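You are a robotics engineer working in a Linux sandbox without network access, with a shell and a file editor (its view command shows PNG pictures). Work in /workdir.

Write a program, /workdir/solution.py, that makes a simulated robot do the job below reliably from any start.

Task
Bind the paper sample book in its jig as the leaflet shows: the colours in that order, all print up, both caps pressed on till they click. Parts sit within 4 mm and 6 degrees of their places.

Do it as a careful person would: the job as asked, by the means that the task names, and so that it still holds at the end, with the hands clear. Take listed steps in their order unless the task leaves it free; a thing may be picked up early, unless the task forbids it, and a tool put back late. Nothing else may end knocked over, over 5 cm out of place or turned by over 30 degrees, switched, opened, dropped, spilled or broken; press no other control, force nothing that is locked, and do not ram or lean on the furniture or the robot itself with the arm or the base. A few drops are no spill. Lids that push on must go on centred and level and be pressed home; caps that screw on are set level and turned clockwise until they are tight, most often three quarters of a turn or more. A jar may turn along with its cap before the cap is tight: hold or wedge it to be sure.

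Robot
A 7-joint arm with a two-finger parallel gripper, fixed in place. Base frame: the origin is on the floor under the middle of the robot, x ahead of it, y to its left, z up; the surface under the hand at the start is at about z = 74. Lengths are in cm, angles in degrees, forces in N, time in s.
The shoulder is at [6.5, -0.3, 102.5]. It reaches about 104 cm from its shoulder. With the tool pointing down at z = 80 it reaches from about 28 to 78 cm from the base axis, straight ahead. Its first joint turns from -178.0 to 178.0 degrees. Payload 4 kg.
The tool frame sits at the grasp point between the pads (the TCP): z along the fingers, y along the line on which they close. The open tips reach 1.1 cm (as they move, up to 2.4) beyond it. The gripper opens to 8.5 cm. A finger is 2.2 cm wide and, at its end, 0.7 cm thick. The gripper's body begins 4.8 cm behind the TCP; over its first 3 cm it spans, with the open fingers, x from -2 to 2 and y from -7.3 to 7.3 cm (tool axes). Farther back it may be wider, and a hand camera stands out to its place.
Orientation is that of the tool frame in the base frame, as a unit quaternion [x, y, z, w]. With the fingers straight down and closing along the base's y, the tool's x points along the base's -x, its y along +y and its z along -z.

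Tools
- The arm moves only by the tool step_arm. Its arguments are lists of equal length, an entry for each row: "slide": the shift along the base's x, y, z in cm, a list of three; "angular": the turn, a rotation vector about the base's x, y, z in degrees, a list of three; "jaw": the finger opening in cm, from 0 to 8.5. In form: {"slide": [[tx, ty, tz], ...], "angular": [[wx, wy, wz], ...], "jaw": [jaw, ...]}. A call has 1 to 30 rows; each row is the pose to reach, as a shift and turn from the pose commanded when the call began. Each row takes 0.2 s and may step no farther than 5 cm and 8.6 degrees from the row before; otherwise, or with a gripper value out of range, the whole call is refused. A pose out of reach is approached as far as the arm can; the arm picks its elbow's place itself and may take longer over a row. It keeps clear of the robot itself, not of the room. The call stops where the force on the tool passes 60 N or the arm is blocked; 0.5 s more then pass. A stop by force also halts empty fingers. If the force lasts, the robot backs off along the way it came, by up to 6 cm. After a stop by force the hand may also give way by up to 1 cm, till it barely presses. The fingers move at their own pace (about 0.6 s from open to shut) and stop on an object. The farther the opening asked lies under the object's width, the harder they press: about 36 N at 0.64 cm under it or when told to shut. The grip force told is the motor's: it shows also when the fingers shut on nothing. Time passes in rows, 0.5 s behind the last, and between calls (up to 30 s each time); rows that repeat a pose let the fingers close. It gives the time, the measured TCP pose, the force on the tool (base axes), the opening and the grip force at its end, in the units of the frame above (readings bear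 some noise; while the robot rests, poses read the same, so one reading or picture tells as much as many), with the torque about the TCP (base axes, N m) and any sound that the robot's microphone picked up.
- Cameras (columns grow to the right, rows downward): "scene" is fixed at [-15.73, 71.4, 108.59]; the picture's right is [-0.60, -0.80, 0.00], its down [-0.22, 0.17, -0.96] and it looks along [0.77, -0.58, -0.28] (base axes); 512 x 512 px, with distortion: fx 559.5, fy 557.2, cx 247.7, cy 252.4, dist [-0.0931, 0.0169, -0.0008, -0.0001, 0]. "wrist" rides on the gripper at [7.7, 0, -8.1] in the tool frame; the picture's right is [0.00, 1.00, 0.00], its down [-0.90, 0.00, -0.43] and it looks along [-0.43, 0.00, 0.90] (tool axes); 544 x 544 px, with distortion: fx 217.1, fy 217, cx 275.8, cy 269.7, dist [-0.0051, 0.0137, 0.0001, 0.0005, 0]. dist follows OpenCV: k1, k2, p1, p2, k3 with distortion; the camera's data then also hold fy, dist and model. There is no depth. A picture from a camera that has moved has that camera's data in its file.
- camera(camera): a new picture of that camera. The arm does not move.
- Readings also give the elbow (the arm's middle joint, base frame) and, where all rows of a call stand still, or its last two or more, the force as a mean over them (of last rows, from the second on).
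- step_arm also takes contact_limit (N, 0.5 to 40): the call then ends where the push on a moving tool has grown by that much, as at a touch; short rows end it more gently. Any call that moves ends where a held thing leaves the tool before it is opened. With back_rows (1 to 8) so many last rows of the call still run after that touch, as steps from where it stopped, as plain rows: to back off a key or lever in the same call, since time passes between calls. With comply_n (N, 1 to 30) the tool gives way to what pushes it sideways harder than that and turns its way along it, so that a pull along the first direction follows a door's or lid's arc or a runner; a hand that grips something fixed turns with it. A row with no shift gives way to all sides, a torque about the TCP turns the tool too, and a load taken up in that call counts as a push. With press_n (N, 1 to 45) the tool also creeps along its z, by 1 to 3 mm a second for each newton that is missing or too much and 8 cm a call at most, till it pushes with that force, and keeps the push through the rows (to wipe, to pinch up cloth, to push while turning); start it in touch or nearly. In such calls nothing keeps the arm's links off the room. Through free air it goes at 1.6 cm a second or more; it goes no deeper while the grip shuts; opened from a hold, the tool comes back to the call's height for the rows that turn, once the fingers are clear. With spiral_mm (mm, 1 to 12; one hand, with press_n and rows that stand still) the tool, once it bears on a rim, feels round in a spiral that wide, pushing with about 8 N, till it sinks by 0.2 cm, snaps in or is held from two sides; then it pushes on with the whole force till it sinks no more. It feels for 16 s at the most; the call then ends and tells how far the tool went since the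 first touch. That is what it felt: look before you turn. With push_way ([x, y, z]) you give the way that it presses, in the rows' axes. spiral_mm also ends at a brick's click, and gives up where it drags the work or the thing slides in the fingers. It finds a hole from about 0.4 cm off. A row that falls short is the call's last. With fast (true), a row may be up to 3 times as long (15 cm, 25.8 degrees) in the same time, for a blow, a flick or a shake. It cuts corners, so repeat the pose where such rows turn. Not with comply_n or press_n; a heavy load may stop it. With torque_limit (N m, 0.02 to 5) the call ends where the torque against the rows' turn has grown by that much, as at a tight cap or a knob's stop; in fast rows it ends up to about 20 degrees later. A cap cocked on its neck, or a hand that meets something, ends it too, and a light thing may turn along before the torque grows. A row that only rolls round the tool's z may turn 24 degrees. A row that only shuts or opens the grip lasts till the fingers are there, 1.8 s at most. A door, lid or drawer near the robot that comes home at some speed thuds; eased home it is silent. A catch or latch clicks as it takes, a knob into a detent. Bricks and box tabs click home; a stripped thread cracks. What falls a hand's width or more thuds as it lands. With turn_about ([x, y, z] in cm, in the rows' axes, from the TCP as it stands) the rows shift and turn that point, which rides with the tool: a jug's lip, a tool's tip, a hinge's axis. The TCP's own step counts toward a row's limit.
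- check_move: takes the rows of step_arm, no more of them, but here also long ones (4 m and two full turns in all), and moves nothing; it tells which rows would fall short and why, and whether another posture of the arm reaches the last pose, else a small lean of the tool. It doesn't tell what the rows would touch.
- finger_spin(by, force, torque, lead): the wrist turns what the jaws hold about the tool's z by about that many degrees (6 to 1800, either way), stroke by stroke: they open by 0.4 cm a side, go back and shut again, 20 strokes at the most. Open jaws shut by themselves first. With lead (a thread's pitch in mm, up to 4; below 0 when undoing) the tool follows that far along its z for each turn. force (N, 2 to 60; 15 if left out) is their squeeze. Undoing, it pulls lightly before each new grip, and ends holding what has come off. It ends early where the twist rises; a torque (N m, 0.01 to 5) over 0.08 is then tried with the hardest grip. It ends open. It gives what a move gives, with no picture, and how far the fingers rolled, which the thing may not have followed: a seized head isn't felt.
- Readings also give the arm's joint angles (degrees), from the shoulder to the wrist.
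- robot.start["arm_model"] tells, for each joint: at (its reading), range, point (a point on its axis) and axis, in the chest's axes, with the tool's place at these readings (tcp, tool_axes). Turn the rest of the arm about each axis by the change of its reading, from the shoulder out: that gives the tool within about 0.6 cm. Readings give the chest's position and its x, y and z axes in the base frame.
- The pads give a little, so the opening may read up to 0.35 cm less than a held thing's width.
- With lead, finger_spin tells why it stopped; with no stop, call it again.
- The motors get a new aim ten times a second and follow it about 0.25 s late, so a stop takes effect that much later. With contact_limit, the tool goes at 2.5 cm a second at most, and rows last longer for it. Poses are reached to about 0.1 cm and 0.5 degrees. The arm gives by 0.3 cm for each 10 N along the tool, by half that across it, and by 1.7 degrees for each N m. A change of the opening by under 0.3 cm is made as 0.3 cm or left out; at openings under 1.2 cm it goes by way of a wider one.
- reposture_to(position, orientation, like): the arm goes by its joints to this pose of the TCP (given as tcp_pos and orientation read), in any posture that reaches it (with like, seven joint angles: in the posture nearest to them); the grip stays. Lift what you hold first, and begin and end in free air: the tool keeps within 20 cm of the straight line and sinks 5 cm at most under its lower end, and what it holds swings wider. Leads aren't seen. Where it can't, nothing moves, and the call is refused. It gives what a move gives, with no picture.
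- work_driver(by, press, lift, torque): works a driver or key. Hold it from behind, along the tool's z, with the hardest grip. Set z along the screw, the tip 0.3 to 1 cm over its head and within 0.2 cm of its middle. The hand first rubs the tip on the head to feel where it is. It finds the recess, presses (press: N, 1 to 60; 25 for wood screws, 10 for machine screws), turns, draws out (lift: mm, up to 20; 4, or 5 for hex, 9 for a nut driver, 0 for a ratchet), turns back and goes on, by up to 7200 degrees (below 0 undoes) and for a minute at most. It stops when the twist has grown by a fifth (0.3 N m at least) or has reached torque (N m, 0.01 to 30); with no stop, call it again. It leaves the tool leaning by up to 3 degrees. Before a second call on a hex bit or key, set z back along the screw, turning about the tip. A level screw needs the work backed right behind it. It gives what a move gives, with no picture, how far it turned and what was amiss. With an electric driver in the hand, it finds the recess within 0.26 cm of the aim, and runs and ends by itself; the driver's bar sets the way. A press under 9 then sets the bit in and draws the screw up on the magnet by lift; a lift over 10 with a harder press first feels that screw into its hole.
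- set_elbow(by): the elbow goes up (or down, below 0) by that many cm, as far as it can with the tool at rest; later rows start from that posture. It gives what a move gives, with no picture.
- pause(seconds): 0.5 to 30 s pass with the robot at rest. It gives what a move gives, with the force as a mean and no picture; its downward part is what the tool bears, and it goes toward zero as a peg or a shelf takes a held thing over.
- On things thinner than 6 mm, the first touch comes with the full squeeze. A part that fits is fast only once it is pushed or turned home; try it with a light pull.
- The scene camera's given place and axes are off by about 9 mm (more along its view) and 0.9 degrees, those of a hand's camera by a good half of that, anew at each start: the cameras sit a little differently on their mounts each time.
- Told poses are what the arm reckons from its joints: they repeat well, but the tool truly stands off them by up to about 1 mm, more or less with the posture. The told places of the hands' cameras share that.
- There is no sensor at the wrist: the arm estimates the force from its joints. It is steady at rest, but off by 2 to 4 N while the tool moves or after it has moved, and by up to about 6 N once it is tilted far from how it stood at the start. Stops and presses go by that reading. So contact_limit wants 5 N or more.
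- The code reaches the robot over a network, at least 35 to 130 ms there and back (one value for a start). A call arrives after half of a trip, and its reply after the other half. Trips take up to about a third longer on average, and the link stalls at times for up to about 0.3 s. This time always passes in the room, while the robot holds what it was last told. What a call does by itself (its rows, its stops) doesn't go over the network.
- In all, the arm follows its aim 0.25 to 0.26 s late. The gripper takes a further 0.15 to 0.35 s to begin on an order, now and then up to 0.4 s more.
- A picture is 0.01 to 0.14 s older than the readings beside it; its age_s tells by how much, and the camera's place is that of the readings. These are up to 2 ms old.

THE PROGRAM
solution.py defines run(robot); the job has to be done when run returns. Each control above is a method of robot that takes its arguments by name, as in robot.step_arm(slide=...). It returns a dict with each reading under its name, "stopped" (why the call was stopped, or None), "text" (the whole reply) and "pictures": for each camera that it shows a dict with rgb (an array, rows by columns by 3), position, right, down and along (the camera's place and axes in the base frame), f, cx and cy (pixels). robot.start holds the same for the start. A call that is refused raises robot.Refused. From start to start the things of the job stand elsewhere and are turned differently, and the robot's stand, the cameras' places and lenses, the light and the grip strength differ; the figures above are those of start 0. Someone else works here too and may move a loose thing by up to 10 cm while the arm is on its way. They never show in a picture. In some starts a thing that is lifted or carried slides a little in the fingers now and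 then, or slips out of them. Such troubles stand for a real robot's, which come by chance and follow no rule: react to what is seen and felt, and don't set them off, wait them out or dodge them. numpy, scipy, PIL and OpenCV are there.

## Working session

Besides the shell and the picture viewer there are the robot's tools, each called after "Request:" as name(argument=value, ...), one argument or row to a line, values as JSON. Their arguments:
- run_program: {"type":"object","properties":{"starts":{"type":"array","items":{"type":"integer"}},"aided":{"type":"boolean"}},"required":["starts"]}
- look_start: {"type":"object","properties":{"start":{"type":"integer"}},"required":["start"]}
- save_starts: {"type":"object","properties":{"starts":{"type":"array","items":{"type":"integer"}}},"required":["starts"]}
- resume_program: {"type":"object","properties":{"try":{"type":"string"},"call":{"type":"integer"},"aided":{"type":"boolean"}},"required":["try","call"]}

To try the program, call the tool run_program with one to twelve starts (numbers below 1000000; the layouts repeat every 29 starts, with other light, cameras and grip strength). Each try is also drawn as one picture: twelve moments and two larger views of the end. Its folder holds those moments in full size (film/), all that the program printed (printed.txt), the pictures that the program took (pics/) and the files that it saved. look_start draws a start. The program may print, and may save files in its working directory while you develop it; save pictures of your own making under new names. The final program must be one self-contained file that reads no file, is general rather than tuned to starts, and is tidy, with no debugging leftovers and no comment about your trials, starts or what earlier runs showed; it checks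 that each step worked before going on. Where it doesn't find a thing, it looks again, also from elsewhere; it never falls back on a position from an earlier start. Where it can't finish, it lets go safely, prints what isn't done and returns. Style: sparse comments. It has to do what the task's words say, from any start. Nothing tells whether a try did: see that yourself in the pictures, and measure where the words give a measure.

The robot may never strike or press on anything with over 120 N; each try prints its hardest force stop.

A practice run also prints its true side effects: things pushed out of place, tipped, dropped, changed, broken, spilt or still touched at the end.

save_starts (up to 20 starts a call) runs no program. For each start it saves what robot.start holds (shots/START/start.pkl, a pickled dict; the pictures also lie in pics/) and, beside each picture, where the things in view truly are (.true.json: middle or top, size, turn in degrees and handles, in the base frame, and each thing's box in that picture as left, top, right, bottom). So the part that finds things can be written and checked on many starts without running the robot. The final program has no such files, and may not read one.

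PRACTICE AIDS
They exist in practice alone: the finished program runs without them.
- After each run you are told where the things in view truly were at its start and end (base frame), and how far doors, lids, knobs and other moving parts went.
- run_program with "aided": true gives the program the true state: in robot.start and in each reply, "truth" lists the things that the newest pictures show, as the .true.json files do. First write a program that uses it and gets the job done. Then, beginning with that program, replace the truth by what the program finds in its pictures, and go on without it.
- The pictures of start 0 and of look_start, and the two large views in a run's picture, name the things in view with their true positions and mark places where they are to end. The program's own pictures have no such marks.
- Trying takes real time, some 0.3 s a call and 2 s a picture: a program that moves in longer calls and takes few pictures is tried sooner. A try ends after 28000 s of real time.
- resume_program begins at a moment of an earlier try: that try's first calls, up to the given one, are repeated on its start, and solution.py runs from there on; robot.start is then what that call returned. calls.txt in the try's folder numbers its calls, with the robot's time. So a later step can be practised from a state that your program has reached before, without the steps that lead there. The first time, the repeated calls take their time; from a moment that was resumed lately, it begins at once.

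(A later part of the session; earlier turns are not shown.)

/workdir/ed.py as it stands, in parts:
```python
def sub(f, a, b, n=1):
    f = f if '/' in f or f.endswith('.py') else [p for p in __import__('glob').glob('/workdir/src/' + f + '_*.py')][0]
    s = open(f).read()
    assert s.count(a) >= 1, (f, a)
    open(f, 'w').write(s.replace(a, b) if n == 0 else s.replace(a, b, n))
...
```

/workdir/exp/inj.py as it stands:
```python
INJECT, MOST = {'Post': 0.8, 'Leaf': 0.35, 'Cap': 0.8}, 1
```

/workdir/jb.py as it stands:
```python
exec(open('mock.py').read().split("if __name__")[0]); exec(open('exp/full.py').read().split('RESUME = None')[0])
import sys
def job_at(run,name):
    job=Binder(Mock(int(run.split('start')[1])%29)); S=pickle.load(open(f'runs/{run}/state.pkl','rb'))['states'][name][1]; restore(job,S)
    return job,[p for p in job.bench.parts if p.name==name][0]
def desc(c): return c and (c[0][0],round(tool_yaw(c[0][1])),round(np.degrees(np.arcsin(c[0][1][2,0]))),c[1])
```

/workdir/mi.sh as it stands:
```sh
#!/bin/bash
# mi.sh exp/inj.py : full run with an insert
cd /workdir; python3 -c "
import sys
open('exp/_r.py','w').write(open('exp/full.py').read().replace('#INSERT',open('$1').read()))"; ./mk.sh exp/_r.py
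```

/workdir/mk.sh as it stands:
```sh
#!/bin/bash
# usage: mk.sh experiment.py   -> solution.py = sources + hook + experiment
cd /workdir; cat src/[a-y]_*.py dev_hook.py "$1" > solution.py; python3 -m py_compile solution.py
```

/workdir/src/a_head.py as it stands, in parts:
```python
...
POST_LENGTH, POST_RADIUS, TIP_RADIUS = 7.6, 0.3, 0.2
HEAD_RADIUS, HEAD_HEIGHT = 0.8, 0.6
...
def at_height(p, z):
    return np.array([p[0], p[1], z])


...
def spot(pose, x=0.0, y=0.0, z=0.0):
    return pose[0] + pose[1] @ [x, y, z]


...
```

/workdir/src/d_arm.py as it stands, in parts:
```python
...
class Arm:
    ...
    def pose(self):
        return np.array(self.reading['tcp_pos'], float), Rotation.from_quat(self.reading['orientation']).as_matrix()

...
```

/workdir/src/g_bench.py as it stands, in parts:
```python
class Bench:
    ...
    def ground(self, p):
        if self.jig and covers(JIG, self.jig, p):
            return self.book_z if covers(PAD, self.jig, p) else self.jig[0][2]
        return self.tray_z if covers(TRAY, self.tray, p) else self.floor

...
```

```bash
cd /workdir && cat src/g_bench.py; cat dev_hook.py
```

```text
class Bench:
    """What is known about the things on the bench, and the looking that finds it out."""

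    def __init__(self, arm):
        self.arm = arm
        self.floor = BENCH_Z
        self.tray = self.jig = None
        self.leaves = [Leaf(name) for name in LEAVES]
        self.posts = [Post('first post'), Post('second post')]
        self.caps = [Cap('first cap'), Cap('second cap')]
        self.parts = self.posts + self.leaves + self.caps
        self.slots, self.holders, self.obstacles = [], [], []

    @property
    def tray_z(self):
        return self.floor + TRAY.height

    @property
    def book_z(self):
        return self.jig[0][2] + sum(leaf.plate.height for leaf in self.leaves if leaf.fitted)

    @property
    def tip_z(self):
        return self.tray_z + JIG.height - SOCKET_DEPTH + POST_LENGTH

    @property
    def safe_z(self):
        """The height of the TCP at which the fingers pass over everything."""
        return self.tip_z + 4.2

    @property
    def tips(self):
        return np.array([at_height(post.pose[0], self.tip_z) for post in self.posts])

    @property
    def leaflet(self):
        """The strip behind the tray in which the leaflet stands."""
        return spot(self.tray, 0, 36 * np.sign(self.tray[0] @ self.tray[1][:, 1]), LEAFLET_ZONE.height), self.tray[1]

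    def socket(self, number):
        return spot(self.jig, *HOLES[number])

    def boxes(self, but=None):
        """Everything that stands in the hand's way, as boxes."""
        boxes = [(Plate(400, 400, 1), (self.floor * UP, np.eye(3)))] + self.obstacles
        if self.tray:
            boxes += [(TRAY, self.tray), (LEAFLET_ZONE, self.leaflet)]
            boxes += [(RAIL, (spot(slot, x), slot[1])) for slot in self.slots for x in (-RAIL_X, RAIL_X)]
            boxes += [(HOLDER, (at_height(p, self.tray_z + HOLDER.height), self.tray[1])) for p in self.holders]
        if self.jig:
            boxes.append((JIG, self.jig))
        for part in self.parts:
            if part.pose and part is not but:
                boxes += part.boxes()
        return boxes

    def free(self, tool, points, margin, but=None):
        """Whether points of the tool frame keep above the boxes, these widened by margin."""
        points = tool[0] + points @ tool[1].T
        points = points[points[:, 2] < self.floor + 30]
        for plate, (p, R) in self.boxes(but):
            x, y, z = ((points - p) @ R).T
            across = np.hypot(x, y) if plate.round else np.abs(y)
            if np.any((np.abs(x) < plate.length / 2 + margin) & (across < plate.width / 2 + margin) & (z < 0.04)):
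                return False
        return True

    def ground(self, p):
        if self.jig and covers(JIG, self.jig, p):
            return self.book_z if covers(PAD, self.jig, p) else self.jig[0][2]
        return self.tray_z if covers(TRAY, self.tray, p) else self.floor

    def view_of(self, target, distance, swing=0.0, slant=0.0):
        """A picture of the target, slant degrees off the vertical and swung round from the robot's side."""
        arm, hand = self.arm, hand_points(8.5, 8.5)
        options = [(more, less, farther) for more in (0, 10, -10, 20, -20, 30) for less in (1, 0.7, 0.4, 0) for farther in (0, 3, 7, 14)]
        for more, less, farther in sorted(options, key=lambda o: abs(o[0]) / 15 + 3 * (1 - o[1]) + o[2] / 4):
            yaw = arm.azimuth(target) + less * swing
            camera = target - (distance + farther) * tool_axes(yaw, slant + more)[:, 2]
            p, R = grip_at(camera, tool_axes(yaw, slant + more + 10), CAMERA_AT)
            if self.free((p - 1.5 * UP, R), hand, 1.5) and arm.reaches(p, R, spare=0.5):
                arm.travel(p, R, self.safe_z, jaw=8.5)
                return arm.look()
        raise Trouble('there is no place to look from')

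    def views_of(self, target, distance):
        return [self.view_of(target, distance, swing, slant) for swing, slant in ((-70, 28), (0, 5), (70, 28))]

    def sweep(self, radius=46, height=40, tilt=26, azimuths=(65, 45, 25, 5, -15)):
        views = []
        for azimuth in azimuths:
            camera = at_height(self.arm.kinematics.shoulder + radius * heading(azimuth), self.floor + height)
            self.arm.travel(*grip_at(camera, tool_axes(azimuth, tilt), CAMERA_AT), self.safe_z, jaw=8.5)
            views.append(self.arm.look())
        return views

    def far_sweep(self):
        return self.sweep(62, 32, 42, (-14, -2, 10, 26, 42, 58))

    def leaves_in(self, view):
        rails = self.tray_z + RAIL.height
        ahead = view.p + 1.2 * (view.p[2] - rails) * at_height(view.R[:, 2] + 0.25 * view.tool[1][:, 0], 0)
        return find_leaves(view, at_height(ahead, rails), min(1.1 * (view.p[2] - rails) + 4, 42))

    def survey(self):
        overview = self.sweep()
        views = overview + self.calibrate_camera(overview)
        self.place_leaves(views)
        if not all(leaf.sure for leaf in self.leaves):
            overview += self.far_sweep()
            views += overview[5:]
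            self.place_leaves(views)
        self.place_tray()
        jigs = agreed([pose for pose in (find_jig(view, self.tray[0] + JIG.height * UP, 26) for view in views) if pose])
        self.jig = jigs[0] if jigs else None
        posts, caps = list(self.posts), list(self.caps)
        for p in self.brass_in(overview, self.tray[0], 56):
            if posts and has_shaft(views, at_height(p, self.tray_z)):
                posts.pop(0).pose = at_height(p, self.tray_z), np.eye(3)
                self.holders.append(p)
            elif caps:
                caps.pop(0).pose = at_height(p, self.ground(p) + CAP_HEIGHT / 2), np.eye(3)

    def calibrate_camera(self, overview):
        """Looks at the nearest leaves from all round and corrects the camera's data. Returns those views."""
        sightings, views = [self.leaves_in(view) for view in overview], []
        groups = [agreed([found[name] for found in sightings if name in found]) for name in LEAVES]
        places = [poses[0][0] for poses in groups if len(poses) > 1]
        if not places:
            raise Trouble('no leaves are in sight')
        centre = min(places, key=lambda p: sum(min(gap(p, other), 20) for other in places) + 2 * abs(gap(p, UP) - 56))
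        for distance, swing, slant in ((22, -145, -10), (24, -90, 25), (34, -60, -5), (22, -70, -30), (22, 0, -30),
                                       (22, 0, 25), (22, 70, -10), (24, 90, 25), (22, 145, -10), (34, 145, -5)):
            views.append(self.view_of(centre, distance, swing, slant))
            sightings.append(self.leaves_in(views[-1]))
        self.arm.lens, rails = calibrate(overview + views, sightings)
        self.floor = rails - RAIL.height - TRAY.height
        return views

    def place_leaves(self, views):
        sightings = [self.leaves_in(view) for view in views]
        for leaf in self.leaves:
            poses = agreed([found[leaf.name] for found in sightings if leaf.name in found])
            if len(poses) > 1:
                showing = [view for view, found in zip(views, sightings) if any(found.get(leaf.name) is pose for pose in poses)]
                middle = min(poses, key=lambda a: sum(gap(a[0], b[0]) for b in poses))
                leaf.pose, leaf.sure = leaf.fit(showing, middle, LEVEL, (3, 1.5))[0], True

    def place_tray(self):
        """The leaves' slots fill the tray from end to end and from side to side."""
        self.slots = [(leaf.pose[0] - leaf.plate.height * UP, leaf.pose[1]) for leaf in self.leaves if leaf.pose]
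        R = min((R for _, R in self.slots), key=lambda R: sum(angle_between(R[:, 0], other[:, 0]) for _, other in self.slots))
        local = np.array([p for p, _ in self.slots]) @ R
        self.tray = at_height(R @ (local.min(0) + local.max(0)) / 2, self.tray_z), R

    def brass_in(self, views, centre, radius):
        """Small brass things on and about the tray, apart from the leaves, the jig and the leaflet."""
        taken = [(leaf.plate, leaf.pose) for leaf in self.leaves if leaf.sure and not leaf.fitted] + [(LEAFLET_ZONE, self.leaflet)]
        taken += [(JIG, self.jig)] if self.jig and radius > 20 else []
        heights = [self.floor + 0.7, self.tray_z + 0.6]
        if self.jig and radius < 20 and gap(centre, self.jig[0]) < 12:
            heights += [self.jig[0][2] + 0.3, self.book_z + 0.6]
        return [p for _, p in brass_spots(views, centre, radius, heights)
                if (gap(p, centre) < 14 or covers(Plate(TRAY.length + 12, TRAY.width, 0), self.tray, p, 8))
                and not any(covers(plate, pose, p, 0.4) for plate, pose in taken)]

    def locate_jig(self):
        """Measures the jig from close by, after a search if it is not where it was. Returns the close views."""
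        empty = not self.leaves[0].fitted
        for _ in range(3):
            if self.jig:
                views = self.views_of(at_height(spot(self.jig, 3), self.book_z), 23)
                pose, share = fit_plate(views, JIG, self.jig, (0.5, 0.5, 0.05 * empty + 1e-3, 1e-2, 1e-2, 4), (6, 3, 1.5), holes=empty)
                print('jig share', round(share, 2), pose[0] - self.jig[0])
                if share > (0.4 if empty else 0.25):
                    self.jig = pose
                    return views
            views = self.views_of(self.tray[0], 36)
            jigs = agreed([pose for pose in (find_jig(view, self.tray[0] + JIG.height * UP, 32) for view in views) if pose])
            self.jig = jigs[0] if jigs else self.jig
        raise Trouble('the jig is not to be found')

    def check_sockets(self, views):
        """Looks which of the sockets hold a post."""
        for number, post in enumerate(self.posts):
            foot = self.socket(number) - SOCKET_DEPTH * UP
            pose, share = fit_pose(views, shaft_outline, level(foot), (0.06, 0.06, 1e-3, 2, 2, 1e-2), (4, 2, 1.5),
                                   channel=brass_channel, bloom=0.3)
            print('socket', number, round(share, 2), pose[0] - foot, has_shaft(views, foot), has_shaft(views, foot + UP))
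            if share > 0.45 and has_shaft(views, foot):
                post.pose, post.sure, post.fitted = pose, True, True
            elif post.fitted:
                post.sure = post.fitted = False

    def locate(self, part):
        """Finds a part and measures how it lies: first where it was last, then all over the bench."""
        measure = {Leaf: self.measure_leaf, Post: self.measure_post, Cap: self.measure_cap}[type(part)]
        part.hint, part.pose, part.sure = part.pose or part.hint or self.tray, None, False
        for place in self.places_for(part, at_height(part.hint[0], self.ground(part.hint[0]) + 0.6)):
            pose = measure(part, place)
            if pose:
                for twin in self.posts + self.caps:
                    if type(twin) is type(part) and twin.pose and gap(twin.pose[0], pose[0]) < 1.2:
                        twin.pose, twin.hint = None, part.hint
                part.pose, part.sure = pose, True
                return
        raise Trouble(f'the {part.name} is not to be found')

    def places_for(self, part, last):
        yield last
        if isinstance(part, Leaf):
            for view in self.sweep() + self.far_sweep():
                pose = self.leaves_in(view).get(part.name)
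                if pose:
                    yield pose[0]
            return
        for views, centre, radius in ((lambda: self.views_of(last, 27), last, 18), (self.sweep, self.tray[0], 56)):
            yield from self.unclaimed(self.brass_in(views(), centre, radius))[:4]

    def unclaimed(self, places):
        known = [part.pose[0] for part in self.posts + self.caps if part.pose and part.sure]
        return [p for p in places if all(gap(p, other) > 1.2 for other in known)]

    def measure_leaf(self, leaf, place):
        views = self.views_of(place, 30)
        flat = [level(at_height(place, z + 0.6)) for z in (self.tray_z, self.tray_z + 1.4, self.book_z)]
        pose, share = find_leaf(views, leaf.name, flat, 24)
        if share < 0.75:
            middle = place if pose is None else pose[0]
            slopes = [turn(tilt * heading(yaw)) for tilt in (18, 36, 54, 70) for yaw in range(0, 360, 30)]
            leaning = [(at_height(middle, self.tray_z + 4) + offset * R[:, 2], R) for R in slopes for offset in range(-4, 9, 3)]
            pose, share = max((pose, share), find_leaf(views, leaf.name, leaning, 15), key=lambda found: found[1])
        print('leaf share', leaf.name, round(share, 2), pose and pose[0], pose and pose[1][:, 2])
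        if share < 0.55:
            return None
        return leaf.fit(views, oriented(views, leaf.name, pose)[0], (0.5, 0.5, 0.5, 4, 4, 3), (3, 2, 1.5))[0]

    def measure_post(self, post, place):
        views = self.views_of(place + 2 * UP, 22)
        fits = [(None, 0.0)]
        for head in sorted(self.unclaimed(self.brass_in(views, place, 9))[:4], key=lambda p: gap(p, place)):
            socket = self.jig[0][2] - SOCKET_DEPTH if covers(JIG, self.jig, head) else self.ground(head)
            for z in {self.ground(head), socket}:
                fits.append(post.fit(views, level(at_height(head, z)), (0.3, 0.3, 0.03, 1, 1, 1e-2), (5, 3, 2, 1.5)))
            for z in self.tray_z + np.array([-0.4, HEAD_RADIUS, 1.5, 2.2, 3.0]):
                axis = unit(shaft_from(views, at_height(head, z)) - 0.07 * UP)
                pose = at_height(head, z) - 0.3 * axis, frame_along(axis)
                for _ in range(2):
                    pose, share = post.fit(views, pose, (0.5, 0.5, 0.5, 8, 8, 1e-2), (8, 5, 3, 2, 1.5))
                fits.append((pose, share))
            fits = [(pose, share) for pose, share in fits if pose is None or self.unclaimed([pose[0]])]
            if max(share for _, share in fits) > 0.75:
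                break
        pose, share = max(fits, key=lambda found: found[1])
        print('post shares', np.round([f[1] for f in fits], 2), pose and pose[0], pose and pose[1][:, 2])
        if share < 0.55:
            return None
        head, tip = pose[0], spot(pose, z=POST_LENGTH)
        resting = at_height(head, self.ground(head) + HEAD_RADIUS), at_height(tip, self.ground(head) + POST_RADIUS - 0.05)
        if abs(resting[0] - head)[2] < 0.3 and abs(resting[1] - tip)[2] < 0.45:
            frame = resting[0], np.eye(3)
            pose = post.fit(views, (resting[0], frame_along(unit(resting[1] - resting[0]))), (0.3, 0.3, 0.01, 0.1, 0.1, 3), (3, 2, 1.5), frame=frame)[0]
        return pose

    def measure_cap(self, cap, place):
        views = self.views_of(place, 15)
        spots = self.unclaimed(self.brass_in(views, place, 6))
        if not spots:
            return None
        centre = min(spots, key=lambda p: gap(p, place))
        axes = [UP, -UP] + [heading(yaw) for yaw in range(0, 360, 30)]
        fits = [cap.fit(views, (centre, frame_along(axis)), (0.4, 0.4, 0.4, 6, 6, 1e-2), (5, 3, 2, 1.5, 1.5)) for axis in axes]
        (centre, R), share = max(fits, key=lambda found: found[1])
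        print('cap shares', np.round([f[1] for f in fits], 2), centre, R[:, 2])
        if share < 0.62:
            return None
        lying = abs(R[2, 2]) < 0.7
        axis = unit(at_height(R[:, 2], 0)) if lying else UP
        resting = self.ground(centre) + (CAP_RADIUS if lying else CAP_HEIGHT / 2)
        flat = abs(centre[2] - resting) < 0.4
        pose = (at_height(centre, resting), frame_along(axis)) if flat else (centre, R)
        darkness = [self.bore_darkness(views, pose, end) if lying or end * pose[1][2, 2] > 0 else 0.15 for end in (1, -1)]
        if darkness[0] > darkness[1]:
            pose = pose[0], pose[1] @ turn([180, 0, 0])
        frame = pose[0], np.eye(3)
        pose, share = cap.fit(views, pose, (0.2, 0.2, 0.02, 0.3, 0.3, 6) if flat else (0.2, 0.2, 0.2, 6, 6, 6), (3, 2, 1.5, 1.5), frame=frame)
        print('bore', darkness, flat, pose[0], pose[1][:, 2], share)
        return pose

    def bore_darkness(self, views, pose, end):
        """How much darker than its rim the middle of a cap's end is. Adds a view where none shows it aslant."""
        centre, facing = spot(pose, z=end * CAP_HEIGHT / 2), end * pose[1][:, 2]

        def aslant(view):
            return 15 < angle_between(view.p - centre, facing) < 64

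        swing = wrap(yaw_of(facing) - self.arm.azimuth(centre)) if abs(facing[2]) < 0.7 else 0
        if not any(map(aslant, views)):
            views.append(self.view_of(centre, 16, *((swing, 45) if abs(swing) < 100 else (wrap(swing + 180), -45))))
        return np.mean([bore_contrast(view, centre, pose[1]) for view in filter(aslant, views)] or [0.1])


import pickle as _pickle, time as _time
np.set_printoptions(precision=2, suppress=True, linewidth=220)


_out = open('log.txt', 'w')
_print = print
def print(*a):
    _print(*a, file=_out, flush=True)
def say(*a):
    print(*a); _print(*a)


class Spy:
    def __init__(s, robot, verbose=True):
        s.r = robot; s.start = robot.start; s.Refused = robot.Refused; s.n = 0; s.calls = 0; s.last = robot.start; s.verbose = verbose; s.tag = ''
        s.job = None; s.inject = {}; s.drops = {}; s.most = 1; s.rng = np.random.default_rng(int(robot.start['pictures']['wrist']['rgb'].sum()) if 'wrist' in robot.start.get('pictures', {}) else 1)
    def __getattr__(s, name):
        f = getattr(s.r, name)
        def call(**kw):
            part = s.job.part if s.job else None
            n = len(kw.get('jaw', []))
            if (name == 'step_arm' and part and len(kw) == 3 and n > 3 and np.ptp(kw['slide'], axis=0).max() > 1.5 and s.drops.get(part.name, 0) < s.most
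                    and s.rng.random() < s.inject.get(type(part).__name__, 0) * n / 20):
                s.drops[part.name] = s.drops.get(part.name, 0) + 1
                k = int(s.rng.integers(1, n)); m = min(n, k + 3); jaw = kw['jaw'][0]
                f(slide=kw['slide'][:m], angular=kw['angular'][:m], jaw=[jaw] * k + [part.width + 1.0] * (m - k))
                L = dict(f(slide=[[0, 0, 0]] * 3, angular=[[0, 0, 0]] * 3, jaw=[jaw] * 3)); s.calls += 2
                L['stopped'] = 'INJECTED: the held thing left the tool'
            else:
                L = f(**kw); s.calls += 1
            if name == 'camera':
                s.n += 1
                R = {'pictures': {k: dict(v) for k, v in L['pictures'].items()}, 'truth': L.get('truth')}
                R['last'] = {k: v for k, v in s.last.items() if k not in ('pictures', 'truth')}
                _pickle.dump(R, open(f'snap_{s.n:03d}.pkl', 'wb'))
                if s.verbose: print(f'[{s.calls}] snap', s.n)
            elif 'tcp_pos' in L:
                s.last = L
                extra = [l for l in L['text'].split('\n') if not l.startswith(('t:', 'tcp', 'orient', 'contact_f', 'moment', 'gripper_w', 'grip_f', 'joint', 'elbow', 'chest', 'joints allow', 'mean force', 'stopped in'))]
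                opt = {k: v for k, v in kw.items() if k not in ('slide', 'angular', 'jaw', 'position', 'orientation', 'like')}
                Rm = Rotation.from_quat(L['orientation']).as_matrix()
                if s.verbose: print(f'[{s.calls}]', name[:4], opt or '', L['t'], L['tcp_pos'], 'yaw %.1f tilt %.1f' % (yaw_of(np.cross(UP, Rm[:, 1])), np.degrees(np.arcsin(Rm[2, 0]))), 'F', L['contact_force'], 'M', L['moment'], 'w', L['gripper_width'], L['grip_force'], 'q%d,%d' % tuple(L['joint angles'][4:6]), (L['stopped'] or '')[:90], extra or '')
            return L
        return call
```

```bash
cd /workdir && sed -n 1,300p src/h_job.py
```

```text
def tilt_for(held):
    """The tool's tilt that stands the held part's z axis upright."""
    axis = held[1][:, 2]
    return np.degrees(np.arctan2(axis[0], -axis[2]))


def rings(*radii):
    """Level offsets to try one after another, the nearest first."""
    return [np.zeros(3)] + [r * heading(yaw) for n, r in enumerate(radii) for yaw in range(0, 360, 60 // (n + 1))]


class Binder:
    def __init__(self, robot):
        self.arm = Arm(robot)
        self.bench = Bench(self.arm)
        self.part = self.last_held = self.held = self.taken_at = None

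    # Handling that all parts share. held is the pose of the part in the tool frame.

    def choose(self, part, options, usable=None):
        """The cheapest of the (cost, tool pose) options that is clear and in reach, and the opening for it."""
        ways = [(0, 0.5, part.openings[0]), (1, 0.3, part.openings[1]), (3, 0.1, part.openings[1])]
        ways += [(9, -0.15, part.openings[1])] * part.in_hand
        ways = [(*way, hand_points(way[2], part.width)) for way in ways]
        options = [(cost, tool, np.linalg.norm(self.arm.wrist(*tool)) - REACH) for cost, tool in options]
        options = [(cost + 2 * max(stretch + 1.3, 0) + way[0], tool, way) for cost, tool, stretch in options if stretch < 0.5 for way in ways]
        for _, tool, (_, margin, opening, hand) in sorted(options, key=lambda option: option[0]):
            above = self.arm.drawn_in(at_height(tool[0], self.bench.safe_z + 1), tool[1]), tool[1]
            if (self.bench.free(tool, hand, margin, but=part) and all(self.arm.reaches(*pose) for pose in (tool, raised(tool, 1.5), above))
                    and (usable is None or usable(compose(inverse(tool), part.pose)))):
                return tool, opening
        return None

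    def pick(self, part, plan):
        """Takes the part as plan() says, looking at it again on the way down."""
        arm, bench = self.arm, self.bench
        for _ in range(3):
            choice, before = plan(), part.pose
            if not choice:
                raise Trouble(f'there is no way to grip the {part.name}')
            grip = compose(inverse(before), choice[0])
            way = before[1][:, 2] if isinstance(part, Leaf) else UP
            arm.travel(choice[0][0] + 7 * way, choice[0][1], bench.safe_z, jaw=choice[1])
            self.confirm(part, (6, 3, 1.5))
            if gap(before[0], part.pose[0]) < 0.4:
                break
        clearance = way * (4 if isinstance(part, Post) else 2.5)
        p, R = compose(part.pose, grip)
        arm.move(p + clearance, R)
        self.confirm(part, (3, 1.5))
        p, R = compose(part.pose, grip)
        arm.move(p + clearance, R)
        arm.move(p, pace=0.5, contact_limit=8)
        if (arm.pose[0] - p) @ way > 0.25:
            bench.obstacles += [(Plate(0.5, 0.5, 0), (spot(arm.pose, 0, y, tip_reach(arm.opening)), np.eye(3)))
                                for y in (-arm.opening / 2 - 0.35, arm.opening / 2 + 0.35)]
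            raise Trouble(f'something is in the way of the fingers at the {part.name}')
        arm.grip(part.squeeze)
        if abs(arm.opening - part.width) > 0.4:
            arm.grip(choice[1])
            raise Trouble(f'the fingers missed the {part.name}')
        self.part, self.taken_at, part.in_hand = part, part.pose, True
        self.held = part.gripped(compose(inverse(arm.pose), part.pose))
        arm.rise(arm.p[2] + 2, pace=1)

    def confirm(self, part, spans):
        """Measures the part in a new picture."""
        view = self.arm.look()
        pose, share = part.fit([view], part.pose, part.sway, spans)
        print('confirm', part.name, pose[0], pose[0] - part.pose[0], turn_of(pose[1] @ part.pose[1].T), round(share, 2))
        if share < part.least_share:
            raise Trouble(f'the {part.name} is not where it was')
        part.pose = pose
        if isinstance(part, Leaf) and part.tint is None:
            part.tint, part.contrast = tint_of(view, pose), print_contrast(view, pose)

    def watch_held(self, view=None):
        """Measures how the part sits in the fingers."""
        part, view = self.part, view or self.arm.look()
        if abs(self.arm.opening - part.width) > 0.4:
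            raise Trouble('it slipped out of the fingers')
        pivot = spot(view.tool, z=tip_reach(part.width) - 0.7), turn([0, 0, tool_yaw(view.tool[1])])
        local = compose(inverse(pivot), compose(view.tool, self.held))

        def refit(ahead, down, pitch):
            start = compose(pivot, compose((np.array([ahead, 0, -down]), turn([0, pitch, 0])), local))
            return part.fit([view], start, part.play, (4, 3, 2, 1.5, 1.5), frame=pivot)

        pose, share = refit(0, 0, 0)
        if share < 0.8 and part.slides:
            best = max((refit(*slide) for slide in part.slides), key=lambda found: found[1])
            print('  searched', round(share, 2), round(best[1], 2))
            pose, share = best if best[1] > share + 0.08 else (pose, share)
        held = compose(inverse(view.tool), pose)
        print('held', part.name, held[0], held[0] - self.held[0], turn_of(held[1] @ self.held[1].T), round(share, 2))
        if share > 0.45:
            self.held = held

    def feel_height(self, point, yaw, rest):
        """Sets the upright part down on the point, where its origin is then rest higher, to learn how deep it sits in the fingers."""
        arm = self.arm
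        arm.move(*self.upright_at(point + (rest + 1.4) * UP, yaw))
        if not arm.touch(arm.p[2] - 2.4):
            raise Trouble(f'the {self.part.name} meets nothing beneath it')
        print('felt', compose(arm.pose, self.held)[0] - point - rest * UP)
        self.held = self.held[0] + (point[2] + rest - compose(arm.pose, self.held)[0][2]) * arm.pose[1][2], self.held[1]
        arm.rise(arm.p[2] + 0.3)

    def tool_for(self, pose):
        return compose(pose, inverse(self.held))

    def upright_at(self, point, yaw):
        """The tool pose that stands the held part upright with its origin at the point."""
        return grip_at(point, tool_axes(yaw, tilt_for(self.held)), self.held[0])

    def stances(self, held, point):
        """(cost, tool pose) for the yaws at which the hand may stand a part upright at the point."""
        if not -40 < tilt_for(held) < 66:
            return []
        azimuth = self.arm.azimuth(point)
        tools = [(swing, grip_at(point, tool_axes(azimuth + swing, tilt_for(held)), held[0])) for swing in range(-165, 181, 15)]
        most = REACH + (0.3 if self.part else -0.5)
        return [(abs(swing) / 120, tool) for swing, tool in tools if np.linalg.norm(self.arm.wrist(*raised(tool, 3))) < most]

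    def let_go(self):
        part, self.last_held, self.part = self.part, self.part, None
        part.pose, part.in_hand = compose(self.arm.pose, self.held), False

    def release(self, opening):
        self.let_go()
        self.arm.grip(opening)
        self.arm.rise(self.arm.p[2] + 3, pace=1)

    def set_down(self, choice):
        """Sets the held post or cap down at the chosen tool pose and looks how it has come to lie."""
        arm, part = self.arm, self.part
        if not choice:
            raise Trouble(f'there is no place to set the {part.name} down')
        arm.travel(*raised(choice[0], 1.5), self.bench.safe_z + 1)
        arm.touch(choice[0][0][2] - 0.4)
        self.release(choice[1])
        self.bench.locate(part)

    def push_down(self, point, yaws, part, lowest):
        """Brings the shut fingertips down on the point, at one of the yaws, until they meet something."""
        tools = [(abs(wrap(yaw - self.arm.azimuth(point))) / 120 + tilt / 5, grip_at(point, tool_axes(yaw, tilt), pad_middle(tilt, 0, 0)))
                 for yaw in yaws for tilt in (0, 10, 20)]
        tools = [option for option in tools if self.arm.reaches(*raised(option[1], 1.5))]
        if not tools:
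            raise Trouble(f'there is no way to press on the {part.name}')
        tool = min(tools, key=lambda option: option[0])[1]
        self.arm.travel(*raised(tool, 1.0), self.bench.safe_z + 0.6, jaw=0)
        self.arm.touch(tool[0][2] + lowest - point[2], pace=0.3, force=10)
        return point[2] + self.arm.pose[0][2] - tool[0][2]

    # Posts

    def post_stance(self, post, held, number):
        bench = self.bench
        line = yaw_of(bench.socket(0) - bench.socket(1))
        return self.choose(post, [(cost + 20 * (abs(np.cos(np.radians(tool_yaw(tool[1]) - line))) > 0.75), tool)
                                  for cost, tool in self.stances(held, bench.socket(number) - SOCKET_DEPTH * UP)])

    def post_parking(self, post, plan):
        """A tool pose that lays the held post on a free patch of the tray, from where plan() can take it."""
        arm, bench, held = self.arm, self.bench, self.held
        tilt = min(wrap(tilt_for(held) + np.array([93, -93])), key=abs)
        body = held[0] + np.outer(np.linspace(0, POST_LENGTH, 9), held[1][:, 2])
        options = []
        for p, swing in product(on_plate(bench.tray, np.linspace(-35, 35, 29), np.linspace(-12.5, 12.5, 11)), range(0, 360, 30)):
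            tool = grip_at(p + (HEAD_RADIUS + 0.1) * UP, tool_axes(arm.azimuth(p) + swing, tilt), held[0])
            cost = angle_between(tool[1] @ held[1][:, 2], -heading(arm.azimuth(p))) / 40 + abs(gap(p, arm.kinematics.shoulder) - 64) / 8
            if cost < 3 and covers(TRAY, bench.tray, spot(tool, *body[-1]), -2.5) and bench.free(raised(tool, -0.2), body, 2, but=post):
                options.append((cost, tool))
        for _, tool in sorted(options, key=lambda option: option[0])[:40]:
            choice, post.pose = self.choose(post, [(0, tool)]), compose(tool, held)
            if choice and plan():
                return choice
        return None

    def set_post(self, post):
        arm, bench, number = self.arm, self.bench, self.bench.posts.index(post)

        def plan():
            return self.choose(post, post.grips(arm.azimuth(post.pose[0]), (62, 55, 69, -30, -37)),
                               lambda held: self.post_stance(post, held, number))

        if post.standing and np.linalg.norm(post.pose[0] + SOCKET_DEPTH * UP - bench.socket(number)) < 0.3:
            post.fitted = True
            return
        if not post.standing and not plan():
            self.pick(post, lambda: self.choose(post, post.grips(None, (0, 15, 30, -15, 45, -30, 58))))
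            self.set_down(self.post_parking(post, plan))
        self.pick(post, plan)
        choice = self.post_stance(post, self.held, number)
        if not choice:
            raise Trouble('there is no way to stand the post in its socket')
        yaw, opening = tool_yaw(choice[0][1]), choice[1]
        beside = min((spot(bench.jig, HOLE_X + x, HOLES[number, 1] + y) for x, y in ((-2, 0), (2, 0))), key=lambda p: p @ heading(yaw))
        arm.travel(*self.upright_at(beside + 2 * UP, yaw), self.upright_at((bench.tip_z + 2) * UP, yaw)[0][2])
        view = arm.look()
        self.watch_held(view)
        self.track_jig(view)
        self.feel_height(beside, yaw, 0)
        view = arm.look()
        self.watch_held(view)
        self.track_jig(view)
        for offset in rings(0.09, 0.18):
            tool = self.upright_at(bench.socket(number) + offset + 0.25 * UP, yaw)
            arm.rise(tool[0][2])
            arm.settle(*tool, self.held[0])
            arm.touch(tool[0][2] - SOCKET_DEPTH - 0.7, pace=0.15)
            print('insert', offset, arm.pose[0][2] - tool[0][2] + 0.25)
            if arm.pose[0][2] < tool[0][2] - SOCKET_DEPTH - 0.05:
                break
        else:
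            raise Trouble('the post does not go into its socket')
        self.release(opening)
        post.pose = bench.socket(number) - SOCKET_DEPTH * UP, np.eye(3)
        self.confirm(post, (3, 1.5))
        post.fitted = True

    def track_jig(self, view):
        bench = self.bench
        pose, share = fit_plate([view], JIG, bench.jig, (0.3, 0.3, 1e-3, 1e-2, 1e-2, 1), (4, 2, 1.5), holes=not bench.leaves[0].fitted)
        print('jig', pose[0], pose[0] - bench.jig[0], turn_of(pose[1] @ bench.jig[1].T), round(share, 2))
        if share > 0.3:
            bench.jig = pose

    def track_tips(self, view, radius=0.35):
        """Measures where the posts' tips are. Tells which of them showed."""
        found = [find_tip(view, tip, radius) for tip in self.bench.tips]
        for post, tip in zip(self.bench.posts, found):
            if tip is not None:
                post.pose = tip - POST_LENGTH * UP, np.eye(3)
        return [tip is not None for tip in found]

    # Leaves

    def over_posts(self, leaf, z):
        """The leaf's pose with its holes over the tips and its underside at z, as square to the jig as they allow."""
        tips = self.bench.tips
        yaw = yaw_of(tips[0] - tips[1]) - 90
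        R = turn([0, 0, yaw + np.clip(wrap(yaw_of(self.bench.jig[1][:, 0]) - yaw), -1.5, 1.5)])
        return at_height(tips.mean(0) - HOLE_X * R[:, 0], z + leaf.plate.height), R

    def can_thread(self, leaf, held, spare):
        tools = [compose(self.over_posts(leaf, z), inverse(held)) for z in (self.bench.tip_z + 1.5, self.bench.book_z)]
        return all(self.arm.reaches(*tool, spare=spare) for tool in tools)

    def lay_leaf(self, leaf):
        bench = self.bench

        def plan():
            return (self.choose(leaf, leaf.grips((0,), (0, 12, 24)), lambda held: self.can_thread(leaf, held, 1.5))
                    or self.choose(leaf, leaf.grips((0,), (0, 12, 24, 36)), lambda held: self.can_thread(leaf, held, 0.3)))

        if gap(spot(leaf.pose, HOLE_X), bench.tips.mean(0)) < 0.4 and leaf.pose[0][2] < bench.tip_z:
            return self.seat(leaf)
        for _ in range(3):
            if not self.face_down(leaf):
                break
            self.restage_leaf(leaf, flip=True)
        else:
            raise Trouble(f'the {leaf.name} leaf lies print down')
        if not plan():
            self.restage_leaf(leaf, flip=False)
        self.pick(leaf, plan)
        self.watch_held()
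        self.thread(leaf)
        self.seat(leaf)

    def face_down(self, leaf):
        """Whether a leaf that has been in the hand no longer shows its print."""
        if leaf is not self.last_held:
            return False
        contrast = print_contrast(self.bench.view_of(leaf.pose[0], 17), leaf.pose)
        print('contrast', leaf.name, contrast, leaf.contrast)
        return contrast < 0.42 * leaf.contrast

    def leaf_parking(self, leaf, held, flip):
        """A tool pose that lays the held leaf on a free pair of rails; to flip it, one that stands it past upright at their end."""
        bench = self.bench
        outline = on_plate(level(0.15 * UP), np.linspace(-7, 7, 15), np.linspace(-4.4, 4.4, 9))
        options = []
        for slot in bench.slots:
            if gap(slot[0], self.arm.kinematics.shoulder) > REACH - 4 or not bench.free(slot, outline, 0.2, but=leaf):
                continue
            for cost, way in enumerate((slot, reversed_pose(slot))):
                poses = [raised(way, leaf.plate.height + 0.1)]
                if flip:
                    poses = [(spot(way, -5.0 * end, 0, 6.1), way[1] @ turn([0, 105 * end, 0])) for end in (1, -1)]
                options += [(cost + gap(slot[0], bench.jig[0]) / 20, compose(pose, inverse(held))) for pose in poses]
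        return self.choose(leaf, [(cost, tool) for cost, tool in options if tool[1][2, 2] < -0.4])

    def restage_leaf(self, leaf, flip):
        """Takes the leaf in any way that reaches it and lays it down near the robot, turned over if asked and possible."""
        def plan():
```

```bash
cd /workdir && sed -n 301,600p src/h_job.py
```

```text
            grips = leaf.grips([way + skew for way in (180, 0) for skew in (0, 6, -6, 12, -12)], (15, 30, 40, 48, 55, 62))
            return self.choose(leaf, grips, lambda held: self.leaf_parking(leaf, leaf.gripped(held), flip))

        flip = flip and bool(plan())
        self.pick(leaf, plan)
        self.watch_held()
        choice = self.leaf_parking(leaf, self.held, flip)
        if not choice:
            raise Trouble(f'there is no place to lay the {leaf.name} leaf down')
        pose = compose(choice[0], self.held)
        self.arm.travel(*self.tool_for(raised(pose, 2)), self.bench.safe_z + 10 * flip)
        self.watch_held()
        self.arm.move(*self.tool_for(raised(pose, 1)))
        self.arm.touch(self.arm.p[2] - 1.6)
        self.release(choice[1])
        leaf.pose = raised(pose, -0.1)
        if flip:
            self.bench.locate(leaf)

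    def thread(self, leaf):
        """Brings the held leaf over the posts and down to the book."""
        arm, bench = self.arm, self.bench
        entered = bench.tip_z - leaf.plate.height - 0.1

        def lower(z, offset, **options):
            now = spot(compose(arm.pose, self.held), HOLE_X)[2] - leaf.plate.height
            p, R = self.tool_for(self.over_posts(leaf, now))
            arm.settle(p + offset, R, spot(self.held, HOLE_X))
            arm.touch(arm.p[2] + z - now, **options)
            print('lower', z, offset, arm.pose[0][2] - (p[2] + z - now))
            return arm.pose[0][2] < p[2] + z - now + 0.15

        for attempt, offset in enumerate([np.zeros(3)] + rings(0.1)):
            pose = self.over_posts(leaf, bench.tip_z + 1.5)
            tool = self.tool_for((spot(pose, -2.4), pose[1]))
            if attempt:
                arm.rise(tool[0][2], pace=1)
                arm.move(arm.drawn_in(*tool), tool[1])
            else:
                arm.travel(*tool, bench.safe_z)
            view = arm.look()
            self.watch_held(view)
            self.track_jig(view)
            if not all(self.track_tips(view)) and attempt > 1:
                raise Trouble('the posts are not where they were')
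            arm.move(*self.tool_for(self.over_posts(leaf, bench.tip_z + 1.0)))
            arm.move(*self.tool_for(self.over_posts(leaf, bench.tip_z + 0.3)))
            through = lower(entered, offset, pace=0.15)
            view = arm.look()
            self.watch_held(view)
            underside = spot(compose(arm.pose, self.held), HOLE_X)[2] - leaf.plate.height
            if through and underside < entered + 0.25:
                self.track_tips(view, 0.2)
                break
        else:
            raise Trouble(f'the {leaf.name} leaf does not go over the posts')
        overhang = underside - min(spot(arm.pose, x, 0, tip_reach(leaf.width))[2] for x in (-1.1, 1.1))
        astray = at_height(bench.jig[0] - self.over_posts(leaf, 0)[0], 0)
        for offset in [astray * min(1, 0.08 / np.linalg.norm(astray))] + rings(0.08):
            if lower(bench.book_z + max(overhang, 0) + 0.05, offset, pace=0.5, force=8):
                break
        self.release(leaf.openings[0])

    def hang(self, leaf, views):
        """How far above its place the leaf's holes are on the posts, or None if it is not on them."""
        bench = self.bench
        flat, fits = self.over_posts(leaf, bench.book_z), []
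        for lift in np.arange(0, bench.tip_z - bench.book_z, 0.6):
            for pitch in {0, min(np.degrees(lift / 12.3), 12)}:
                R = flat[1] @ turn([0, -pitch, 0])
                fits.append(leaf.fit(views, (spot(flat, HOLE_X, 0, lift) - HOLE_X * R[:, 0], R), (0.1, 0.1, 0.3, 1, 3, 2), (3, 1.5)))
        pose, share = max(fits, key=lambda found: found[1] + 0.1 * (found is fits[0]))
        print('hang', leaf.name, np.round([f[1] for f in fits], 2), spot(pose, HOLE_X) - spot(flat, HOLE_X), turn_of(pose[1] @ flat[1].T))
        return spot(pose, HOLE_X)[2] - flat[0][2] if share > 0.64 else None

    def seat(self, leaf):
        """Makes sure that the leaf lies flat on the book, and pushes it down where it hangs on the posts."""
        arm, bench = self.arm, self.bench
        leaf.pose = self.over_posts(leaf, bench.book_z)
        arm.rise(bench.safe_z)
        lift = self.hang(leaf, [arm.look()])
        if lift is None:
            raise Trouble(f'the {leaf.name} leaf is not on the posts')
        if lift > 0.3:
            yaw, top = yaw_of(leaf.pose[1][:, 0]), leaf.pose[0][2]
            reached = self.push_down(at_height(spot(leaf.pose, HOLE_X - 1.8), bench.tip_z), (yaw, yaw + 180), leaf, top - 0.5)
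            print('pushed', reached - top)
            arm.rise(bench.safe_z, pace=1)
            if reached > top + 0.3:
                raise Trouble(f'the {leaf.name} leaf does not go down the posts')
        leaf.fitted = True

    # Caps

    def cap_stance(self, cap, held, number):
        post = self.bench.posts[number]
        options = self.stances(held, at_height(post.pose[0], self.bench.tip_z + 0.05))
        pose, post.pose = post.pose, None
        choice = self.choose(cap, options)
        post.pose = pose
        return choice

    def cap_parking(self, cap, held, leans):
        """A tool pose that sets the held cap down between two rails, its axis at one of the leans from upright."""
        arm, bench = self.arm, self.bench
        options = []
        by_its_ends = abs(held[1][1, 2]) > 0.7
        for tilt in [0] if by_its_ends else [tilt for tilt in wrap(tilt_for(held) + np.array(leans)) if -40 < tilt < 65]:
            for p, R in bench.slots:
                for yaw in yaw_of(R[:, 0]) + np.arange(0, 360, 45):
                    tool = grip_at(at_height(p, bench.tray_z), tool_axes(yaw, tilt), held[0])
                    corner = min(spot(tool, x, 0, tip_reach(cap.width))[2] for x in (-1.1, 1.1))
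                    dome_outward = max(tool[1] @ held[1][:, 2] @ heading(arm.azimuth(p)), 0)
                    cost = abs(gap(p, arm.kinematics.shoulder) - 55) / 10 + abs(wrap(yaw - arm.azimuth(p))) / 90 + 2 * dome_outward
                    options.append((cost, raised(tool, max(bench.tray_z - corner, CAP_RADIUS - 0.2) + 0.1)))
        return self.choose(cap, options)

    def restage_cap(self, cap):
        """Turns the cap a quarter towards upright or, where the hand cannot, takes it to a better place."""
        def plan():
            grips = cap.grips(self.arm.azimuth(cap.pose[0]), tilts, any_way)
            return self.choose(cap, grips, lambda held: self.cap_parking(cap, held, leans))

        lean = 90 * round(angle_between(cap.pose[1][:, 2], UP) / 90)
        tilts, leans, any_way = (55, -35, 60, -30), (lean - 90, 90 - lean), False
        if not lean or not plan():
            tilts, leans, any_way = (0, 12, 24, 36, 48, 60, -15, -30), (lean, -lean), True
        self.pick(cap, plan)
        self.set_down(self.cap_parking(cap, self.held, leans))

    def fit_cap(self, cap):
        arm, bench, number = self.arm, self.bench, self.bench.caps.index(cap)

        def plan():
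            return self.choose(cap, cap.grips(arm.azimuth(cap.pose[0]), (0, 12, 24, 36, 48)),
                               lambda held: self.cap_stance(cap, held, number))

        if not self.on_post(cap):
            for _ in range(5):
                if cap.upright and plan():
                    break
                self.restage_cap(cap)
            self.pick(cap, plan)
            arm.clicked = False
            self.put_on(cap, number)
        self.press_home(cap)

    def on_post(self, cap):
        """Whether the cap, last seen at its post, sits on it."""
        tip = self.bench.tips[self.bench.caps.index(cap)]
        return np.linalg.norm(cap.pose[0] - tip) < 0.8

    def put_on(self, cap, number):
        """Slips the held cap over the end of the post and lets go of it."""
        arm, bench = self.arm, self.bench
        choice = self.cap_stance(cap, self.held, number)
        if not choice:
            raise Trouble('there is no way to bring the cap to its post')
        yaw, opening = tool_yaw(choice[0][1]), choice[1]
        tip = bench.tips[number]
        arm.travel(*self.upright_at(tip + 2.2 * UP - 1.2 * heading(yaw), yaw), bench.safe_z + 1.5)
        (seen, _), share = fit_pose([arm.look()], stub_outline, (tip - 0.2 * UP, np.eye(3)),
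                                    (0.15, 0.15, 1e-3, 1e-2, 1e-2, 1e-2), (4, 2, 1.5), channel=brass_channel)
        print('stub', seen - tip, share)
        tip = at_height(seen, tip[2]) if share > 0.5 else tip
        aside = max((tip + 0.6 * heading(yaw + side) for side in (-90, 90)), key=lambda p: gap(p, bench.tips[1 - number]))
        self.feel_height(aside, yaw, CAP_HEIGHT / 2)
        self.watch_held()
        for offset in [np.zeros(3)] + rings(0.12, 0.24):
            tool = self.upright_at(tip + offset + (CAP_HEIGHT / 2 + 0.3) * UP, yaw)
            arm.rise(tool[0][2])
            arm.settle(*tool, self.held[0])
            arm.touch(arm.p[2] - 1.4, pace=0.15, force=9)
            print('cap on', compose(arm.pose, self.held)[0] - tip)
            if compose(arm.pose, self.held)[0][2] < bench.tip_z + 0.3:
                break
        else:
            raise Trouble('the cap does not go over the post')
        self.release(opening)
        cap.pose = tip, np.eye(3)
        self.confirm(cap, (4, 2, 1.5))

    def press_home(self, cap):
        arm, bench = self.arm, self.bench
        top = self.push_down(at_height(cap.pose[0], bench.tip_z + 1.2), range(0, 360, 30), cap, bench.tip_z)
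        print('cap top', top - bench.tip_z, arm.clicked)
        for force in (20, 30, 40, 40):
            if not arm.clicked:
                arm.press(force)
                print('pressed', force, arm.clicked, arm.pose[0])
        arm.rise(bench.safe_z + 1, pace=1)
        if not arm.clicked:
            raise Trouble('the cap does not click')
        cap.fitted = True

    # The job

    def square_book(self):
        """Pressing on the caps may shear the pile: takes its top between the fingers and draws it back over the jig."""
        arm, bench, board = self.arm, self.bench, self.bench.leaves[-1]
        for tries_left in (2, 1, 0):
            view = bench.view_of(board.pose[0], 30)
            self.track_jig(view)
            board.pose, share = fit_plate([view], BOARD, board.pose, LEVEL, (5, 3, 1.5), holes=False)
            home = at_height(bench.jig[0], board.pose[0][2]), bench.jig[1]
            print('square', spot(inverse(home), *board.pose[0]), turn_of(board.pose[1] @ home[1].T), share)
            if share < 0.5:
                raise Trouble('the title board does not show on the book')
            if gap(home[0], board.pose[0]) < (0.18 if tries_left else 0.4):
                return
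            grips = [(cost, raised(tool, -1)) for cost, tool in board.grips((0, 180), (0, 12, 24, 36))]
            tool = next((tool for _, tool in sorted(grips, key=lambda grip: grip[0]) if arm.reaches(*raised(tool, 4), spare=1)), None)
            if not tool or not tries_left:
                raise Trouble('the book does not sit square in the jig')
            arm.travel(*raised(tool, 4), bench.safe_z + 1, jaw=board.openings[0])
            if not arm.touch(tool[0][2], pace=0.5, force=8):
                arm.grip(board.squeeze)
                arm.settle(*compose(home, compose(inverse(board.pose), tool)), np.zeros(3))
                arm.grip(board.openings[0])
            arm.rise(bench.safe_z + 1, pace=1.5)

    def see_to(self, part):
        if not part.sure:
            self.bench.locate(part)
        {Post: self.set_post, Leaf: self.lay_leaf, Cap: self.fit_cap}[type(part)](part)

    def in_place(self, part, views):
        """The pose of a leaf or cap that was lost from the hand, if it has come to sit on the posts."""
        bench = self.bench
        if part is not self.last_held:
            return None
        if isinstance(part, Leaf):
            lift = self.hang(part, views)
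            pose = self.over_posts(part, bench.book_z + (lift or 0))
            uppermost = [part] + [leaf for leaf in bench.leaves if leaf.fitted][-1:]
            shown = min(uppermost, key=lambda leaf: tint_distance(tint_of(views[1], pose), leaf.tint))
            return pose if lift is not None and lift > -0.4 and shown is part else None
        tip = bench.tips[bench.caps.index(part)]
        pose, share = part.fit(bench.views_of(tip, 15), level(tip), (0.1, 0.1, 0.2, 3, 3, 1e-2), (4, 2, 1.5))
        print('cap in place', pose[0] - tip, share)
        return pose if share > 0.65 else None

    def clear_hand(self):
        """Puts back what the fingers still hold and takes the hand out of the way."""
        arm, part = self.arm, self.part
        with suppress(Trouble):
            if part:
                arm.move(hold=2)
            if part and abs(arm.opening - part.width) < 0.4:
                tool = self.tool_for(self.taken_at)
                arm.travel(*raised(tool, 2), self.bench.safe_z + 8 * isinstance(part, Post))
                arm.touch(tool[0][2] - 0.3)
                self.release(part.openings[1])
        if self.part:
            self.let_go()
            arm.grip(part.openings[1])
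        arm.withdraw(self.bench.safe_z + 1)

    def recover(self, part):
        """After a mishap the jig is looked at, and the part has to be found anew unless it sits there."""
        bench = self.bench
        self.clear_hand()
        part.hint, part.pose, part.sure = part.pose or part.hint, None, False
        views = bench.locate_jig()
        if not bench.leaves[0].fitted:
            bench.check_sockets(views)
        if not part.fitted and all(post.fitted for post in bench.posts):
            part.pose = self.in_place(part, views)
            part.sure = part.pose is not None

    def bind(self):
        bench = self.bench
        bench.survey()
        bench.locate_jig()
        failures, troubled = dict.fromkeys(bench.parts, 0), None
        while part := troubled or next((part for part in bench.parts if not part.fitted), None):
            try:
                if troubled:
                    self.recover(part)
                else:
                    self.see_to(part)
                    print('=== done', part.name)
                troubled = None
            except Trouble as trouble:
                say(f'{part.name}: {trouble}')
                failures[part], troubled = failures[part] + 1, part
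                if failures[part] == ATTEMPTS:
                    raise
        self.square_book()
        self.arm.withdraw(bench.safe_z + 8)
```

```bash
cd /workdir && cat ed.py && cat t23.py && cat lf.sh su.sh && ls runs | tail -5
```

```text
def sub(f, a, b, n=1):
    f = f if '/' in f or f.endswith('.py') else [p for p in __import__('glob').glob('/workdir/src/' + f + '_*.py')][0]
    s = open(f).read()
    assert s.count(a) >= 1, (f, a)
    open(f, 'w').write(s.replace(a, b) if n == 0 else s.replace(a, b, n))
def between(f, a, b, new):
    f = [p for p in __import__('glob').glob('/workdir/src/' + f + '_*.py')][0]
    s = open(f).read(); i = s.index(a); j = s.index(b, i) if b else len(s)
    open(f, 'w').write(s[:i] + new + s[j:])
exec(open('jb.py').read())
import re
_p=print
def cases(runs):
  for run in runs:
    S=pickle.load(open(f'runs/{run}/state.pkl','rb')); n=None; seen=[]
    for line in open(f'runs/{run}/log.txt'):
        m=re.match(r'\[\d+\] snap (\d+)',line)
        if m: n=int(m[1])
        if line.startswith('post shares') and 'None' not in line:
            p=np.array(re.findall(r'\[([^]]*)\]',line)[1].split(),float)
            T=[t for t in pickle.load(open(f'runs/{run}/snap_{n:03d}.pkl','rb'))['truth'] if 'binding post' in t['name'] and t['tilt']>30 and gap(t['centre'],p)<6]
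            if T and sum(gap(T[0]['centre'],q)<0.3 for q in seen)<2: seen.append(T[0]['centre']); yield run,n,S,p,T[0]
for run,n,S,p,t in cases(sys.argv[1:]):
    job=Binder(Mock(int(run.split('start')[1])%29)); restore(job,[v for v in S['states'].values()][0][1]); b=job.bench
    for q in b.posts: q.pose=None; q.sure=False
    views=[snap(f'runs/{run}/snap_{k:03d}.pkl',S['lens']) for k in (n-2,n-1,n)]
    b.views_of=lambda *a: views
    out=[]; print=lambda *a: out.append(a)
    t0=time.time(); pose=b.measure_post(b.posts[0],at_height(p,75.8)); print=_p
    print(run,n,t['centre'],t['tilt'],pose and (spot(pose,z=3.8)-t['centre'],round(angle_between(pose[1][:,2],UP),1)),out[-1][1][:8],round(time.time()-t0,1))
#!/bin/bash
# lf.sh run 'from' nlines : log without plain moves
awk -v p="$2" 'f||index($0,p){f=1;print}' runs/$1/log.txt | awk '/^\[[0-9]+\] snap/{s=$3; next} /^\[[0-9]+\] step  /&&!/reach|heard|stopp/{next} /^  disc|^jig /{next} {if(s!=""){printf "s%s ", s; s=""}; print}' | head -${3:-60} | sed -E "s/ M \[[^]]*\]//; s/step //; s/stopped in row ([0-9]+): the force on the tool ch[^[]*/STOP \1 /; s/'contact_limit'/cl/; s/np.float[0-9]*//g" | cut -c1-${4:-190}
#!/bin/bash
# su.sh 016 : one summary per run
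for d in /workdir/runs/$1_*; do echo "## $(basename $d) calls $(wc -l < $d/calls.txt)"; grep -hE '^(first|second|grey|purple|blue|green|yellow|orange|red|pink|white|black)[a-z ]*: |^FAILED|^finished|Error' $d/printed.txt | cut -c1-150; done
023_start13
023_start19
023_start4
023_start7
023_start8
```

```bash
cd /workdir && python3 - <<'E'
from ed import *
sub('g',"""        if share < 0.55:
            return None
        head, tip = pose[0], spot(pose, z=POST_LENGTH)
        resting = at_height(head, self.ground(head) + HEAD_RADIUS), at_height(tip, self.ground(head) + POST_RADIUS - 0.05)""","""        if share < 0.5:
            return None
        head, tip = pose[0], spot(pose, z=POST_LENGTH)
        resting = at_height(head, self.ground(head) + HEAD_RADIUS + 0.05), at_height(tip, self.ground(head) + POST_RADIUS)""")
E
./mi.sh exp/inj.py; echo ok
```

```text
ok
```

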